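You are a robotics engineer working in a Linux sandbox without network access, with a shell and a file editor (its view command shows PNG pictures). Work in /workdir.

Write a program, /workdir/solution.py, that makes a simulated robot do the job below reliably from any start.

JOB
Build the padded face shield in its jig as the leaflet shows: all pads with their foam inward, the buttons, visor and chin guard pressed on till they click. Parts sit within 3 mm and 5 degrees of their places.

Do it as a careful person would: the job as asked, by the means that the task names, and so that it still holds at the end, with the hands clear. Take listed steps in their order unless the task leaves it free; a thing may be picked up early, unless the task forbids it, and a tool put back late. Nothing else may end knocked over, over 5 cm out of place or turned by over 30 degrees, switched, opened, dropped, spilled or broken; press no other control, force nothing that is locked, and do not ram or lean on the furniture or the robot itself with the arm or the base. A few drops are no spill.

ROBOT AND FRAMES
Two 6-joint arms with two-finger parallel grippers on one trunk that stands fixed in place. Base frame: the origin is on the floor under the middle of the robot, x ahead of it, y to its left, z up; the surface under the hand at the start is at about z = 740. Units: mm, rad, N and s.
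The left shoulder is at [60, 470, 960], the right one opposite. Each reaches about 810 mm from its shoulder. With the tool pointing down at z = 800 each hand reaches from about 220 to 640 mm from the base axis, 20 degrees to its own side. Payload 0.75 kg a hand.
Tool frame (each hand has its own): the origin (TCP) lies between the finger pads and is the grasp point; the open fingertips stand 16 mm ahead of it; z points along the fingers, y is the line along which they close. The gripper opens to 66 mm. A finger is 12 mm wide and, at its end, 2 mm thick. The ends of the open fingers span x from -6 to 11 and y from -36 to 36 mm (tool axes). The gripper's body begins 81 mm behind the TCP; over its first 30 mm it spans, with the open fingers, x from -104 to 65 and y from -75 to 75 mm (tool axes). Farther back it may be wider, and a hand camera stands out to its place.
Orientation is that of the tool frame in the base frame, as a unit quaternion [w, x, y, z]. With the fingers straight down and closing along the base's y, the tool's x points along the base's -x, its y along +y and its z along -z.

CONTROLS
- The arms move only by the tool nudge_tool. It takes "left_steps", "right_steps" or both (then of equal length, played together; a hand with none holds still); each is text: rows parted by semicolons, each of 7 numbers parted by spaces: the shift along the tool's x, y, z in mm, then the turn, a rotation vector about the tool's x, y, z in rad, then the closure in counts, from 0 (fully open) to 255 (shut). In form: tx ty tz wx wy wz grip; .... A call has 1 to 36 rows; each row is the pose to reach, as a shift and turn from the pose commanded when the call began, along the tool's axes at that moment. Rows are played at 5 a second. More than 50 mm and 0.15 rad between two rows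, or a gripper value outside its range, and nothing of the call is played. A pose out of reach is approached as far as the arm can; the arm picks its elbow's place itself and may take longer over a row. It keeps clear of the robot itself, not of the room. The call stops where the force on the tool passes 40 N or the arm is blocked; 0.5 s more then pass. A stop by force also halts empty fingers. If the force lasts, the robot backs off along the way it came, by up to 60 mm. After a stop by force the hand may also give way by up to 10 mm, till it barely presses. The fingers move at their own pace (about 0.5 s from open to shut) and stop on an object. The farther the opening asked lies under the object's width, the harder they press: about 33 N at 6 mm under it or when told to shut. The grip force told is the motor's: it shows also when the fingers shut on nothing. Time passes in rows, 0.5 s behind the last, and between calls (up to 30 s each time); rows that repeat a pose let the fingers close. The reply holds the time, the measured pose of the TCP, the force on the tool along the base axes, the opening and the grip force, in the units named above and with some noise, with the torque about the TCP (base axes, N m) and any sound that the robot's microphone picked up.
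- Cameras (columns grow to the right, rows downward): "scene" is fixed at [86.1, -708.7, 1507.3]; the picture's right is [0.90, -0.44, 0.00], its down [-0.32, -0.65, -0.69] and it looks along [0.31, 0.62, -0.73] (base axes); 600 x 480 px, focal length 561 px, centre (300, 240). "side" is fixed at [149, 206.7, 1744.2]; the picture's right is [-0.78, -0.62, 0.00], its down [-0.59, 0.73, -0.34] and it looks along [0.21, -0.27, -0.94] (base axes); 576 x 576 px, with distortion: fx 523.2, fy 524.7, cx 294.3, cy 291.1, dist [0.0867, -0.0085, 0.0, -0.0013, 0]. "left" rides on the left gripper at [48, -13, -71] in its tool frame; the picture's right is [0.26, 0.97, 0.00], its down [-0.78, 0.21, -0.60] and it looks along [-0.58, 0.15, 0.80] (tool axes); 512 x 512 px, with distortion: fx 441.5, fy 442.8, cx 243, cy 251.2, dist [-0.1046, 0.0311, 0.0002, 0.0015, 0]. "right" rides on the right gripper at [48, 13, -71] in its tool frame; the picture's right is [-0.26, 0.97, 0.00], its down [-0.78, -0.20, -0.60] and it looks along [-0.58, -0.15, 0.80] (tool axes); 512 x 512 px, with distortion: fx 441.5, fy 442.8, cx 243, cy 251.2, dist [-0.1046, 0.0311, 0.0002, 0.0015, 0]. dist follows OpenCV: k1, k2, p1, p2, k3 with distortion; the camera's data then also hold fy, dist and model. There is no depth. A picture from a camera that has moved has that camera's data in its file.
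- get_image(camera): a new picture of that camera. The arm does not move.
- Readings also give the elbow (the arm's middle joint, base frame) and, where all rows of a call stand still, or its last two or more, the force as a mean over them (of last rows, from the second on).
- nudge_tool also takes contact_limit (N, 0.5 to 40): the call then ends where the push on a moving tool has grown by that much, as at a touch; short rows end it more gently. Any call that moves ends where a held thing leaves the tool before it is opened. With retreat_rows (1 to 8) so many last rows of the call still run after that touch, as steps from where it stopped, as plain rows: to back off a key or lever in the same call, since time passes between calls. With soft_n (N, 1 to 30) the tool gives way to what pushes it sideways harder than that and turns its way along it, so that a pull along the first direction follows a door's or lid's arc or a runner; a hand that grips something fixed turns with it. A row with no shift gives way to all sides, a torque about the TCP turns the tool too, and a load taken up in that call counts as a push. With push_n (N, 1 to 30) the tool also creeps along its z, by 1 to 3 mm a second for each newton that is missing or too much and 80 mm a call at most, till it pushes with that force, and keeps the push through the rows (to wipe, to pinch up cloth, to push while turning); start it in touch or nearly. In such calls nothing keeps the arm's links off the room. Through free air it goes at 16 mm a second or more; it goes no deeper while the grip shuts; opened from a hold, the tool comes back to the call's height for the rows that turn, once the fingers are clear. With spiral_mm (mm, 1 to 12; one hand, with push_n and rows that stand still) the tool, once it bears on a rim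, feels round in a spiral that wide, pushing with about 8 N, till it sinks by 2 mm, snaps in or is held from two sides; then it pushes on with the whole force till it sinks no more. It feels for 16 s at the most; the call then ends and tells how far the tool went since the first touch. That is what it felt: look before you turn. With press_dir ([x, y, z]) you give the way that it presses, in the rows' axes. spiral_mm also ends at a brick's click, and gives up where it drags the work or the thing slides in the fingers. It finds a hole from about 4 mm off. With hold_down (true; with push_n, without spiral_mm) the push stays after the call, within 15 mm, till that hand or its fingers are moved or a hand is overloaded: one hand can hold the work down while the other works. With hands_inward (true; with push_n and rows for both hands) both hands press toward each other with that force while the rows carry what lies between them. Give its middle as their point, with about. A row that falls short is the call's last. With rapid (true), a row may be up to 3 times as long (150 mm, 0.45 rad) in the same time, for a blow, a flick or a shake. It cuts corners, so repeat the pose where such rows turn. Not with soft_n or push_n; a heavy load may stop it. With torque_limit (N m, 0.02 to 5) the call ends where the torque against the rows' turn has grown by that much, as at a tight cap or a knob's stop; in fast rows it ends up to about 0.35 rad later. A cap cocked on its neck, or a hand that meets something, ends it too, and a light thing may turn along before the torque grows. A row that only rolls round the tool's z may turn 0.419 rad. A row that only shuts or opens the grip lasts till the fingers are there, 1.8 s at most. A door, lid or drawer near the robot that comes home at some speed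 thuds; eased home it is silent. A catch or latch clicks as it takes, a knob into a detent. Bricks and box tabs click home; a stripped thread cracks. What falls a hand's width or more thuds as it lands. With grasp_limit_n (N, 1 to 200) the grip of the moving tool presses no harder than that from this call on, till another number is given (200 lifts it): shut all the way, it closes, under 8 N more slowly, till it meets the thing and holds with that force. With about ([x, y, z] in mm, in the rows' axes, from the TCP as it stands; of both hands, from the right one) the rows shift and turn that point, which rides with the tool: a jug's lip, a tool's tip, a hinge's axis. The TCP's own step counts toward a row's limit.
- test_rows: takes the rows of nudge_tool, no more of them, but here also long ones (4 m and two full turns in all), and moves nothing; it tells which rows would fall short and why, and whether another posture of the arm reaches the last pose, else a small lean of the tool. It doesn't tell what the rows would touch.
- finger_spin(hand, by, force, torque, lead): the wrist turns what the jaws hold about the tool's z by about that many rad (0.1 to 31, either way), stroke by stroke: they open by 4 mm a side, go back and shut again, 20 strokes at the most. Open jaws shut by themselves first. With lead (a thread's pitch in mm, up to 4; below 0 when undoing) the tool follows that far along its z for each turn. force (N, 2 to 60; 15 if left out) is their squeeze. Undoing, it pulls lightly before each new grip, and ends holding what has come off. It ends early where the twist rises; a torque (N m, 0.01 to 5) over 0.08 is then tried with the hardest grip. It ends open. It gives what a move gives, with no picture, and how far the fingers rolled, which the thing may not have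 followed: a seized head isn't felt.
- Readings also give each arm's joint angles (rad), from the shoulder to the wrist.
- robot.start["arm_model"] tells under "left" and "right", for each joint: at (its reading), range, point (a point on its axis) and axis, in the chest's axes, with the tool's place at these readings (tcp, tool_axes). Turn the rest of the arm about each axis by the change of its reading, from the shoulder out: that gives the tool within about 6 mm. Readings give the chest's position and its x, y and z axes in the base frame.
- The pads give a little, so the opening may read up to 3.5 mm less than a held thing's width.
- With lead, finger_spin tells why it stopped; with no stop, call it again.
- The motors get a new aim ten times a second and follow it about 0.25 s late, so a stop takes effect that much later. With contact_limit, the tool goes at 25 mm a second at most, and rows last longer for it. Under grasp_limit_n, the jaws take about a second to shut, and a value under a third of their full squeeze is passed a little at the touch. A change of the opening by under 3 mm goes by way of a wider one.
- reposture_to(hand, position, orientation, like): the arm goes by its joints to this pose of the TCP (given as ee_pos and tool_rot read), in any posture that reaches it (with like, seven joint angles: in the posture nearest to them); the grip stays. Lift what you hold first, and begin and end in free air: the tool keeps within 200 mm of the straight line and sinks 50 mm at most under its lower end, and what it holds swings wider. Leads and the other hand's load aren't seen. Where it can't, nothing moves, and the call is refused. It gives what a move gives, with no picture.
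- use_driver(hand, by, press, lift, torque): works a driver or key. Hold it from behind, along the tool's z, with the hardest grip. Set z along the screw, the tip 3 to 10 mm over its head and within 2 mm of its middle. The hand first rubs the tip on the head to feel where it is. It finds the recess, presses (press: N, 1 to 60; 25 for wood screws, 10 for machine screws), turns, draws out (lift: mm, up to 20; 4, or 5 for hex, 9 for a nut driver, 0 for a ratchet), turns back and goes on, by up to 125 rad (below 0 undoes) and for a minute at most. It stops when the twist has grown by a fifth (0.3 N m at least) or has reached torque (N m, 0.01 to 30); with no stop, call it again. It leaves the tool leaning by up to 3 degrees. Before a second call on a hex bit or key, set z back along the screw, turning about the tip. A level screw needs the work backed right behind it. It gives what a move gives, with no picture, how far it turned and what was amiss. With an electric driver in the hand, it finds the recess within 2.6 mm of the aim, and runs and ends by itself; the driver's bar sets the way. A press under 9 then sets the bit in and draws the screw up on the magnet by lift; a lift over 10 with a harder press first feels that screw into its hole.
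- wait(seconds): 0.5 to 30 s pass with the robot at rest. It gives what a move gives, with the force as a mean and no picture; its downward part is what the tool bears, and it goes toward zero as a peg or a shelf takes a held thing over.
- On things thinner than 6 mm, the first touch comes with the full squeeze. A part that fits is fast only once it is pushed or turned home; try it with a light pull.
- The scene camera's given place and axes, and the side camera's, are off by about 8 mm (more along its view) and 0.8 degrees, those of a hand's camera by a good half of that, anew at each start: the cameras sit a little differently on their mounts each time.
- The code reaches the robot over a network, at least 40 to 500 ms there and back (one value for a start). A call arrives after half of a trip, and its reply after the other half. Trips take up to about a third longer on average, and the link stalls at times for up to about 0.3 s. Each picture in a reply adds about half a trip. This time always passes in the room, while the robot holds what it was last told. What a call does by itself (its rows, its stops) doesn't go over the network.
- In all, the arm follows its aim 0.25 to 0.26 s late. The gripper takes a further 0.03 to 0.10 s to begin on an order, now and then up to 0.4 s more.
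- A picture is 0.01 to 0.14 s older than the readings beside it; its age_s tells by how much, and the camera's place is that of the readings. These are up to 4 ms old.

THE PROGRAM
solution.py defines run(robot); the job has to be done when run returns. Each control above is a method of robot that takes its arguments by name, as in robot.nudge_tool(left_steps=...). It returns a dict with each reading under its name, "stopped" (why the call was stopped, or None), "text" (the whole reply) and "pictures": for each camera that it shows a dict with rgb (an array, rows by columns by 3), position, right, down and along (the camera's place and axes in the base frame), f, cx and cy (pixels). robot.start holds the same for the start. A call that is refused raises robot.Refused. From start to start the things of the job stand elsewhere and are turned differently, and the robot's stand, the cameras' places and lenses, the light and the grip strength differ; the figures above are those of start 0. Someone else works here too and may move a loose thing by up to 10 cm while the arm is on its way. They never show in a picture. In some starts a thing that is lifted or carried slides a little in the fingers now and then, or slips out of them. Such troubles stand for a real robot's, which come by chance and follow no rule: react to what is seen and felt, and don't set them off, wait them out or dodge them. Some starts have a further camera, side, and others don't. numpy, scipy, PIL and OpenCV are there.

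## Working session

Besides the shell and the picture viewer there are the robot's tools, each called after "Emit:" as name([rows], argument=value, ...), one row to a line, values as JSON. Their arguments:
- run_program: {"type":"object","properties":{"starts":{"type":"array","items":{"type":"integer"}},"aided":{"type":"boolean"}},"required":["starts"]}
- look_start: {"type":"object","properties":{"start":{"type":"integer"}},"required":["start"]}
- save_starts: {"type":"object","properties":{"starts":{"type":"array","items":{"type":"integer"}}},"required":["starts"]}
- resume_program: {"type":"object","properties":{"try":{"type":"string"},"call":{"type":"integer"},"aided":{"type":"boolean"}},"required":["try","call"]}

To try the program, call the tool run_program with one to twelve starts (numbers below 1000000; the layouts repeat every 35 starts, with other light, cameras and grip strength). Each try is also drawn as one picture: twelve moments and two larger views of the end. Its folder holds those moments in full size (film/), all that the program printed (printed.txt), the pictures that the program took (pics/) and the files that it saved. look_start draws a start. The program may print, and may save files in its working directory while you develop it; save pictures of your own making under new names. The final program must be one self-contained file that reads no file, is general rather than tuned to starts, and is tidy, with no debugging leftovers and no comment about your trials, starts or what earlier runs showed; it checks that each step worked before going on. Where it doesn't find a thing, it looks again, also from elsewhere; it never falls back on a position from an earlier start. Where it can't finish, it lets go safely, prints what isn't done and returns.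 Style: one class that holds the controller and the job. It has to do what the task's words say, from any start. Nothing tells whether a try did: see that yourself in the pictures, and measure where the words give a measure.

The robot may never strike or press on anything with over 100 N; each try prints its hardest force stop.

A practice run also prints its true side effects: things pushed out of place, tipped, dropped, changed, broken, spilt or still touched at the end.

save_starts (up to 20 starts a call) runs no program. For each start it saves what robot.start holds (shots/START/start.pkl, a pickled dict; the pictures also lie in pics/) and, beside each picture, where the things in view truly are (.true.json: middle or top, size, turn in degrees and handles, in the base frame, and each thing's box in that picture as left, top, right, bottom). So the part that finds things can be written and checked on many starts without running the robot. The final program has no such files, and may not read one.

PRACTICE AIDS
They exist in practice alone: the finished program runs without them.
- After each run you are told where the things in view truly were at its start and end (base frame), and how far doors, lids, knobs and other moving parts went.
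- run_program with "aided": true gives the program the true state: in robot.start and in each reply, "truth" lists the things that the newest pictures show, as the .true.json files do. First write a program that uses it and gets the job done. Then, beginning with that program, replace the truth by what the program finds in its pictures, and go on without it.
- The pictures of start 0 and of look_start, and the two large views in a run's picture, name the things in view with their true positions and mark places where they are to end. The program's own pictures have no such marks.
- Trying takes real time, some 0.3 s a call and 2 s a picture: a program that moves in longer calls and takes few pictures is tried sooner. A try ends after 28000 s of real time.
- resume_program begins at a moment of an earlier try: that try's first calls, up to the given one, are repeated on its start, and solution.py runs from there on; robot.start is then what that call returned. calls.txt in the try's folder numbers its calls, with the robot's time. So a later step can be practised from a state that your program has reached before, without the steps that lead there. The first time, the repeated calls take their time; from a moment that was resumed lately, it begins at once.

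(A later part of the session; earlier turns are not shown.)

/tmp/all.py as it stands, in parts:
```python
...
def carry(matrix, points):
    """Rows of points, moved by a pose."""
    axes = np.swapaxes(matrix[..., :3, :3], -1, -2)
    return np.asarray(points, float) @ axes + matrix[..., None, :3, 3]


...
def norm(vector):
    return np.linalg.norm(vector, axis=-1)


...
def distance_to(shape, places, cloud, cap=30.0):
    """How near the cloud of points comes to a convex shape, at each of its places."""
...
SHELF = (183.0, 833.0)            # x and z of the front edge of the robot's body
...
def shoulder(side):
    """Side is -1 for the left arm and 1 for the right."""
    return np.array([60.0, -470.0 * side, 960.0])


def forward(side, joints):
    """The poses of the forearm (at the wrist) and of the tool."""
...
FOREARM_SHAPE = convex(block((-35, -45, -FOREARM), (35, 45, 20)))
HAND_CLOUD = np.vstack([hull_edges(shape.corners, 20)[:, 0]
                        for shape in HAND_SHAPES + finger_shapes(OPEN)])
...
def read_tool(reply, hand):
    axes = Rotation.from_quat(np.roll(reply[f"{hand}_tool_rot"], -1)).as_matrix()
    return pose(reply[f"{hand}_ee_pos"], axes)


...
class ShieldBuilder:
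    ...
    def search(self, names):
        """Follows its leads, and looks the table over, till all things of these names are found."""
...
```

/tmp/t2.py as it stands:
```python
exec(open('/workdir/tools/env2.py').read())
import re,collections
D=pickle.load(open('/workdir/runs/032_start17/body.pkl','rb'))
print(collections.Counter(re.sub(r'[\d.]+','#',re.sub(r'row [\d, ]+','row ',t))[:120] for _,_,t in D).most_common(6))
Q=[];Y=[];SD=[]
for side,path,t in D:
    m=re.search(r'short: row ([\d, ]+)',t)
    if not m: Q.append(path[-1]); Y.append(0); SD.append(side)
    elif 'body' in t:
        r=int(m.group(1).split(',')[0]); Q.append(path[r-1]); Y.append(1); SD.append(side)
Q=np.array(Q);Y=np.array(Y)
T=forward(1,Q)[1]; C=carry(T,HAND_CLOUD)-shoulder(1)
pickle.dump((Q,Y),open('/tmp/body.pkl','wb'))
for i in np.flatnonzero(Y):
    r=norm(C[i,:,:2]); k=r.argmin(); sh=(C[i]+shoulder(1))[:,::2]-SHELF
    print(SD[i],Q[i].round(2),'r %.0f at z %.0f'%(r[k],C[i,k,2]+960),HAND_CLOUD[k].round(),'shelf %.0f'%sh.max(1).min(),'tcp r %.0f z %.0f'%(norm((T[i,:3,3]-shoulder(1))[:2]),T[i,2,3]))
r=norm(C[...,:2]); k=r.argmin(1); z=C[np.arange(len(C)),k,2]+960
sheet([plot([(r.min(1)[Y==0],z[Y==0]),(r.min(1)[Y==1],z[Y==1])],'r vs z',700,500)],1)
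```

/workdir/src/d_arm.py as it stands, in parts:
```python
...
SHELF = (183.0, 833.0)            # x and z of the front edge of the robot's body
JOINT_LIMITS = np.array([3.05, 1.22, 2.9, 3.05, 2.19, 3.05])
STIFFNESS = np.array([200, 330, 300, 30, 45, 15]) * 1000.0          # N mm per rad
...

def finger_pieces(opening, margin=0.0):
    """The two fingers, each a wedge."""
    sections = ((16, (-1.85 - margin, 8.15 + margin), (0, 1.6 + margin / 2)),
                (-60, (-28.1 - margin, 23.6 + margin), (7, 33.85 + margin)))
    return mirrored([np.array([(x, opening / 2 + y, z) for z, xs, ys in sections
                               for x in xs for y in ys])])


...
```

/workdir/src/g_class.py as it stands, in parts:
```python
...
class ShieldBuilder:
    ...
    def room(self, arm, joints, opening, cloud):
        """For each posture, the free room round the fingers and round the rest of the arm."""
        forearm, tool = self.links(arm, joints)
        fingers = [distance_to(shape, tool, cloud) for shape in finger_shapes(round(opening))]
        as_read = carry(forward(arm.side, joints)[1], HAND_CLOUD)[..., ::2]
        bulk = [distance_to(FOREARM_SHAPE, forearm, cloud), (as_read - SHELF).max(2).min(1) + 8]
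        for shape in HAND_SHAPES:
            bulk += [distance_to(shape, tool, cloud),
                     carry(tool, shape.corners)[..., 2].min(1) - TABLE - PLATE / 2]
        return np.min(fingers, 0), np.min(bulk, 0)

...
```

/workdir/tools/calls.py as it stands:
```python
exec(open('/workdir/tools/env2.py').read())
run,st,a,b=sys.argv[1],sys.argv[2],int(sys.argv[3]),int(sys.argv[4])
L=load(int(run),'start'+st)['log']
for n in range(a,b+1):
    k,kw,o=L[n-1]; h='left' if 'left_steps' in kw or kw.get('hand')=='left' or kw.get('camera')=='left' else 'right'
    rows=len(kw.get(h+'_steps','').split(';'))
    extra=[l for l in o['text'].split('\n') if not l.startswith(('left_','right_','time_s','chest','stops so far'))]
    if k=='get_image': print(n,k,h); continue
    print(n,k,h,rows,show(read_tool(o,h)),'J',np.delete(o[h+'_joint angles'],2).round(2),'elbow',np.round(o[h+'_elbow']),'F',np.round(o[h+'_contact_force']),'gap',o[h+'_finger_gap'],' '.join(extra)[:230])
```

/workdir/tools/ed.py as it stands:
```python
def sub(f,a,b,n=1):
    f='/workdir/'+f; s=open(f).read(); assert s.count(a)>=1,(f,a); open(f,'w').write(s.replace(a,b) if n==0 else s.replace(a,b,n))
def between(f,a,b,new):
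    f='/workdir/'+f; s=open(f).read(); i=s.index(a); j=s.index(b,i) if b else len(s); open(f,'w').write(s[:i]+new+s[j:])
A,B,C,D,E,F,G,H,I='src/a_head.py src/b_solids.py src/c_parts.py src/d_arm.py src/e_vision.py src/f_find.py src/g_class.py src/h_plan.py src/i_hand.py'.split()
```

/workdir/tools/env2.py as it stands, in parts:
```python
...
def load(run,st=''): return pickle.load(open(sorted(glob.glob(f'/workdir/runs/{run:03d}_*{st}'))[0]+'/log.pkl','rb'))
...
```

View /workdir/v/a.png

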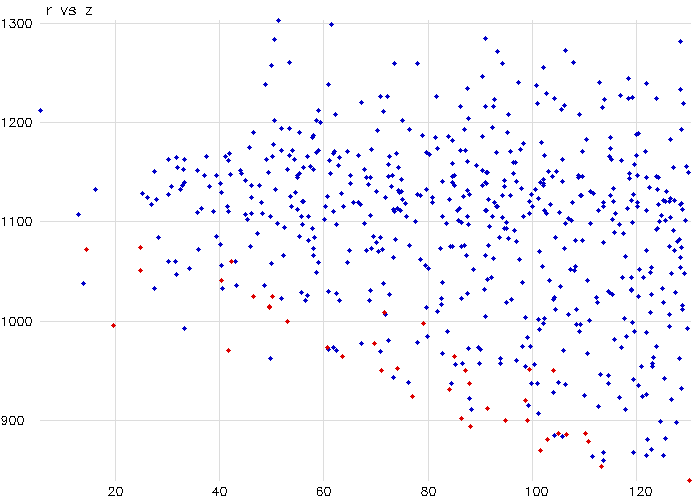

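```bash
cd /workdir && cat >> /tmp/t2.py <<'E'
print('-----')
for slope in (0.2,0.3,0.42,0.55,0.7,0.9):
    m=(r+slope*(C[...,2]+960-850)).min(1); print(slope,'blocked',np.percentile(m[Y==1],(0,50,90,100)).round(),'free below',(m[Y==0]<m[Y==1].max()).sum())
n=0
for side,path,t in D:
    m=re.search(r'short: row ([\d, ]+)',t)
    if m and 'joint' in t and n<14: n+=1; k=int(m.group(1).split(',')[0]); print(k,path[k-1].round(2),path[-1].round(2),t[t.index('('):][:90])
for run,st,ns in ((31,17,(357,361,365,370,233)),):
    L=load(run,'start%d'%st)['log']
    for n in ns:
        c=carry(read_tool(L[n-1][2],'right'),HAND_CLOUD); print(n,'shelf',(c[:,::2]-SHELF).max(1).min().round(),[(norm((c-shoulder(1))[:,:2])+s*(c[:,2]-850)).min().round() for s in (0.3,0.42,0.55)])
L=load(31,'start33')['log']
for n,(k,kw,o) in enumerate(L):
    if 'out of reach' in o['text']: print(n+1,[l for l in o['text'].split('\n') if 'reach' in l],o['left_joint angles'])
E
python3 /tmp/t2.py | sed -n '/-----/,$p'
```

```text
-----
0.2 blocked [ 49.  97. 116. 128.] free below 245
0.3 blocked [ 63. 104. 118. 127.] free below 129
0.42 blocked [ 79. 113. 121. 126.] free below 53
0.55 blocked [ 93. 120. 127. 142.] free below 57
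0.7 blocked [109. 125. 134. 169.] free below 95
0.9 blocked [105. 132. 147. 203.] free below 124
6 [ 1.26  0.    1.7  -0.28  1.4  -1.85] [ 1.26 -0.49  2.69 -0.28  1.19 -1.85] (row 6: joint 6 at its end (1 is at the shoulder); short by 3.0 mm and 1.292 rad; no clear
6 [-1.35  0.    1.7   0.53  1.4   1.9 ] [-1.35 -0.69  2.53  0.53  0.63  1.9 ] (row 6: joint 6 at its end (1 is at the shoulder); short by 25.0 mm and 1.117 rad; another
6 [-1.57  0.    1.7   0.76  1.4   2.08] [-1.57 -0.41  2.65  0.76  1.    2.08] (row 6: joint 6 at its end (1 is at the shoulder); short by 24.0 mm and 0.908 rad; another
5 [-1.17  0.01  1.65  0.56  1.44  2.01] [-1.58 -0.13  2.51  0.67  1.57  2.23] (row 5: joint 6 at its end (1 is at the shoulder); short by 26.0 mm and 1.03 rad; another 
6 [ 0.46  0.    1.7  -1.11  1.4  -2.75] [ 0.46  0.1   2.6  -1.11  1.23 -2.75] (row 6: joint 6 at its end (1 is at the shoulder); short by 3.0 mm and 0.489 rad; another 
6 [ 0.17  0.    1.7  -0.72  1.4  -2.89] [ 0.17 -0.32  2.46 -0.72  1.14 -2.89] (row 6: joint 6 at its end (1 is at the shoulder); short by 3.0 mm and 0.349 rad; another 
5 [ 1.33  0.01  1.65 -0.27  1.44 -2.01] [ 1.42 -0.55  2.43 -0.32  1.56 -2.58] (row 5: joint 6 at its end (1 is at the shoulder); short by 7.0 mm and 1.134 rad; another 
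18 [-1.33 -0.08  2.    0.58  1.44  1.66] [-1.33 -0.21  2.46  0.58  1.49  1.66] (row 18: joint 6 at its end (1 is at the shoulder); short by 2.0 mm and 1.414 rad; another
20 [-0.02 -0.14  2.11  0.76  1.16  2.8 ] [-0.02 -0.3   2.58  0.76  0.88  2.8 ] (row 20: joint 6 at its end (1 is at the shoulder); short by 2.0 mm and 0.401 rad; another
27 [ 1.48  0.1   2.26 -0.64  1.52 -1.37] [ 1.48  0.15  2.5  -0.64  1.58 -1.37] (row 27: joint 6 at its end (1 is at the shoulder); short by 3.0 mm and 1.798 rad; another
6 [-1.1   0.    1.7   0.13  1.4   2.1 ] [-1.1  -0.88  2.42  0.13  1.64  2.1 ] (row 6: joint 6 at its end (1 is at the shoulder); short by 22.0 mm and 1.03 rad; another 
6 [-0.6   0.    1.7   0.63  1.4   2.69] [-0.6  -0.6   2.33  0.63  1.97  2.69] (row 6: joint 6 at its end (1 is at the shoulder); short by 8.0 mm and 0.489 rad; another 
6 [-0.25  0.    1.7   0.19  1.4   2.9 ] [-0.25 -0.59  2.22  0.19  1.37  2.9 ] (row 6: joint 6 at its end (1 is at the shoulder); short by 5.0 mm and 0.297 rad; another 
6 [-1.27  0.    1.7   0.9   1.4   1.88] [-1.27 -0.01  2.63  0.9   0.98  1.88] (row 6: joint 6 at its end (1 is at the shoulder); short by 25.0 mm and 1.065 rad; another
357 shelf 24.0 [np.float64(97.0), np.float64(103.0), np.float64(109.0)]
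361 shelf 27.0 [np.float64(118.0), np.float64(120.0), np.float64(122.0)]
365 shelf 39.0 [np.float64(118.0), np.float64(123.0), np.float64(128.0)]
370 shelf 56.0 [np.float64(115.0), np.float64(126.0), np.float64(131.0)]
233 shelf 74.0 [np.float64(127.0), np.float64(136.0), np.float64(146.0)]
45 ["left hand out of reach, approached as far as the arm can: row 7 (row 7: the arm would meet the robot's body; short by 25.0 mm and 0.07 rad)"] [-1.262, -0.496, 0.0, 2.466, 0.372, 1.948, -0.023]
```

```bash
cd /workdir && python3 - <<'E'
exec(open('/workdir/tools/ed.py').read())
sub(D,"JOINT_LIMITS =","PEDESTAL = (1155.0, 0.42)         # height of the tip, and slope, of a cone round an arm's foot\nJOINT_LIMITS =")
sub(D,"def finger_pieces(",'''def room_to_body(side, tools):
    """How far the hand stays from the robot's own body, which the arm would not come nearer to."""
    points, (tip, slope) = carry(tools, HAND_CLOUD), PEDESTAL
    cone = norm((points - shoulder(side))[..., :2]) + slope * (points[..., 2] - tip)
    return np.minimum((points[..., ::2] - SHELF).max(-1) + 8, cone).min(-1)


def finger_pieces(''')
sub(G,'''        as_read = carry(forward(arm.side, joints)[1], HAND_CLOUD)[..., ::2]
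        bulk = [distance_to(FOREARM_SHAPE, forearm, cloud), (as_read - SHELF).max(2).min(1) + 8]
''','''        bulk = [distance_to(FOREARM_SHAPE, forearm, cloud),
                room_to_body(arm.side, forward(arm.side, joints)[1])]
''')
E
awk '/#331 =====/{f=1} f{print; n++} n>45{exit}' runs/031_start23/trace.txt | cut -c1-200 | grep -v -E "^     (jig|strap|temple pad|button|visor|chin)"; python3 tools/calls.py 31 23 332 348
```

```text
   #331 ===== wide pad right cost 10.3 w 18.0 lean 14 cant 0 skew 17 [ 265. -504.]
 pic o082_r #334 (265.1 -504.8 802.8 | -0.5 14.0 yaw -77.4) gap 29.6
     wide pad ok  share 1.00 n 44 surprise 0.1 [-0.   0.  -0.3] [0.  0.  0.1]
     wide pad ok  share 0.99 n 68 surprise 0.3 [-0.1  0.3  0. ] [0. 0. 0.]
   settle 1 calls, left 0.70 [ 0.32 -0.33  0.45]
   settle 3 calls, left 4.41 [ 4.15 -1.07  4.04]
   #339 nudge_tool stopped in row 1 (right hand): the force on the tool passed its limit at 40 N (the readings are from after the stop); the commanded pose is now the measured one ['stopped in row 1 (
Setback: the right arm was stopped: stopped in row 1 (right hand): the force on the tool passed its limit at 40 N (the readings are from after the stop); the commanded pose is now the measured one.
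 pic o083_r #344 (229.0 -435.1 940.1 | 1.0 -48.9 yaw -77.2) gap 65.9
     wide pad ok  share 1.00 n 18 surprise 0.5 [0.3 0.1 0.4] [ 0.  -0.  -0.1]
     wide pad ok  share 1.00 n 34 surprise 3.3 [ 0.2 -0.7 -0. ] [0.  0.  0.3]
   #344 ===== wide pad right cost 8.0 w 18.0 lean 7 cant 0 skew 0 [ 265. -504.]
 pic o084_r #346 (265.2 -501.6 802.0 | -0.6 7.1 yaw -94.1) gap 29.6
     wide pad ok  share 1.00 n 26 surprise 1.2 [ 0.1 -0.8 -0. ] [-0.  0.  1.]
   settle 1 calls, left 0.95 [ 0.29  0.89 -0.06]
   settle 1 calls, left 0.94 [0.57 0.69 0.  ]
   settle 2 calls, left 1.31 [ 1.23 -0.29 -0.47]
 pic o085_r #351 (264.6 -502.6 760.2 | 0.6 6.7 yaw -93.1) gap 29.6
     wide pad ok  share 0.80 n 35 surprise 0.1 [ 0.1  0.1 -0.1] [-0.1  0.  -0. ]
     wide pad ok  share 0.94 n 16 surprise 0.1 [-0.1  0.2  0.2] [ 0. -0.  0.]
   #352 picked [0.8 0.  0.6] gap 17.2
      push 0   #353 (-445.4 -168.6 22.8 | 0.2 0.2 yaw 42.0) doubt 1.09 sdz 1.1 F [-2.   0.6 -8.6] gap 17.2
 pic o086_r #354 (270.0 -504.4 792.4 | 0.3 6.7 yaw -93.0) gap 17.2
     wide pad ok  share 1.00 n 34 surprise 0.5 [0.2 0.1 0.2] [-0.7 -0.1 -0.2]
      lineup   #354 (-445.5 -169.3 23.4 | -0.6 0.1 yaw 41.9) doubt 0.85 sdz 0.9 F [-2.   0.6 -8.6] gap 17.2
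 pic o087_r #357 (467.8 -66.7 795.0 | 0.8 6.3 yaw -134.8) gap 17.2
     frame ok  share 0.85 n 76 surprise 11.9 [ 0.3 -0.  -0.2] [ 0.6 -0.1 -0.5]
     wide pad ok  share 0.63 n 26 surprise 0.6 [-0.3 -0.   0.4] [-0.2  0.2 -0.2]
 pic o088_l #359 (405.8 50.4 859.6 | -44.4 17.7 yaw 158.8) gap 65.5
     frame ok  share 0.93 n 150 surprise 3.9 [-1.   0.  -0.6] [-0.2  0.1 -0.4]
     wide pad ok  share 0.97 n 32 surprise 6.1 [ 0.9 -0.1 -1.1] [-0.2 -1.4  0.1]
      hover    #359 (0.7 1.0 24.0 | -0.5 -0.1 yaw 0.5) doubt 0.22 sdz 0.2 F [-3.  -1.9  2.1] gap 17.2
      push 0   #360 (0.2 0.7 11.2 | -0.5 0.0 yaw 0.1) doubt 0.33 sdz 0.3 F [-6.9 -5.3  3.2] gap 17.2
      push 0   #361 (1.0 0.2 14.9 | -0.6 0.4 yaw 0.1) doubt 0.40 sdz 0.4 F [-8.5 -8.  -1.9] gap 17.2
      push 0   #362 (0.0 -0.1 15.0 | -0.7 0.5 yaw 0.0) doubt 0.41 sdz 0.4 F [-2.6 -2.2 -1.7] gap 17.2
   settle 3 calls, left 0.52 [ 0.12 -0.05  1.64]
 pic o089_r #363 (467.7 -68.1 784.8 | 0.5 5.1 yaw -135.3) gap 17.2
332 nudge_tool right 18 (265.4 -518.6 859.9 | 22.7 14.8 yaw -138.3) J [-0.56  0.01  2.4   0.39  1.11 -1.58] elbow [ 113. -503. 1260.] F [ 7. -6. -3.] gap 29.6 right joints allow a turn about the tool's z of: [4.538, -1.396]
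333 nudge_tool right 9 (261.6 -499.9 805.5 | -0.2 16.1 yaw -79.1) J [-0.38  0.06  2.56  0.37  0.71 -2.44] elbow [ 131. -498. 1256.] F [ 2. -1.  4.] gap 29.6 right joints allow a turn about the tool's z of: [5.411, -0.524]
334 get_image right
335 nudge_tool right 2 (259.6 -499.7 784.4 | 1.3 17.1 yaw -79.5) J [-0.38  0.15  2.55  0.39  0.66 -2.48] elbow [ 157. -509. 1247.] F [-7.  2.  5.] gap 29.6 right joints allow a turn about the tool's z of: [5.411, -0.524]
336 nudge_tool right 1 (263.0 -500.5 775.9 | -0.3 16.2 yaw -79.5) J [-0.38  0.18  2.56  0.44  0.59 -2.52] elbow [ 165. -512. 1244.] F [ 0. -3. 29.] gap 30.4 right joints allow a turn about the tool's z of: [4.538, -0.524]
337 nudge_tool right 1 (263.0 -500.6 776.0 | 0.1 16.4 yaw -80.0) J [-0.38  0.18  2.56  0.44  0.6  -2.52] elbow [ 165. -512. 1244.] F [-9.  1. 27.] gap 30.0 right joints allow a turn about the tool's z of: [4.712, -0.524]
338 nudge_tool right 1 (263.2 -500.6 775.9 | 0.2 16.5 yaw -80.1) J [-0.38  0.18  2.56  0.44  0.6  -2.51] elbow [ 166. -513. 1244.] F [-8.  4. 26.] gap 30.0 right joints allow a turn about the tool's z of: [4.712, -0.524]
339 nudge_tool right 1 (263.3 -500.6 773.8 | 0.2 16.6 yaw -79.9) J [-0.38  0.2   2.56  0.44  0.6  -2.52] elbow [ 168. -514. 1243.] F [ 5. -1. -8.] gap 29.6 right joints allow a turn about the tool's z of: [5.061, -0.524] stopped in row 1 (right hand): the force on the tool passed its limit at 40 N (the readings are from after the stop); the commanded pose is now the measured one
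340 nudge_tool left 2 (297.7 453.4 1067.2 | 2.1 0.2 yaw 176.7) J [ 0.1  -0.4   1.95 -0.04  1.59  0.04] elbow [  -2.  476. 1259.] F [-4. -0. -6.] gap 65.5 left joints allow a turn about the tool's z of: [2.967, -2.967]
341 nudge_tool right 3 (267.6 -501.2 816.0 | -0.5 16.5 yaw -79.9) J [-0.39  0.03  2.53  0.36  0.76 -2.42] elbow [ 123. -495. 1258.] F [-0.  0. -8.] gap 29.6 right joints allow a turn about the tool's z of: [5.411, -0.524]
342 reposture_to right 1 (268.2 -501.7 816.3 | -0.7 16.3 yaw -79.8) J [-0.39  0.03  2.53  0.36  0.76 -2.42] elbow [ 122. -495. 1258.] F [ 1.  0. -0.] gap 29.6 
343 nudge_tool right 16 (219.3 -441.3 939.2 | 3.7 -49.0 yaw -76.7) J [ 0.9  -0.19  2.47 -0.56  1.55 -0.65] elbow [  62. -468. 1266.] F [ 0. -1. -7.] gap 65.9 right joints allow a turn about the tool's z of: [3.665, -2.269]
344 get_image right
345 nudge_tool right 15 (259.9 -497.6 803.2 | 0.7 8.8 yaw -96.0) J [-0.28 -0.01  2.62  0.27  0.58 -1.98] elbow [ 115. -486. 1260.] F [ 2. -1.  4.] gap 29.6 right joints allow a turn about the tool's z of: [4.189, -1.047]
346 get_image right
347 nudge_tool right 2 (258.8 -498.2 782.0 | 1.6 8.8 yaw -95.4) J [-0.29  0.09  2.63  0.3   0.5  -2.04] elbow [ 144. -495. 1253.] F [-2.  2.  5.] gap 29.6 right joints allow a turn about the tool's z of: [4.189, -1.047]
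348 nudge_tool right 1 (259.2 -498.6 770.2 | 1.8 8.9 yaw -95.3) J [-0.29  0.15  2.63  0.34  0.45 -2.08] elbow [ 160. -499. 1248.] F [-5.  2.  5.] gap 29.6 right joints allow a turn about the tool's z of: [4.189, -0.873]
```

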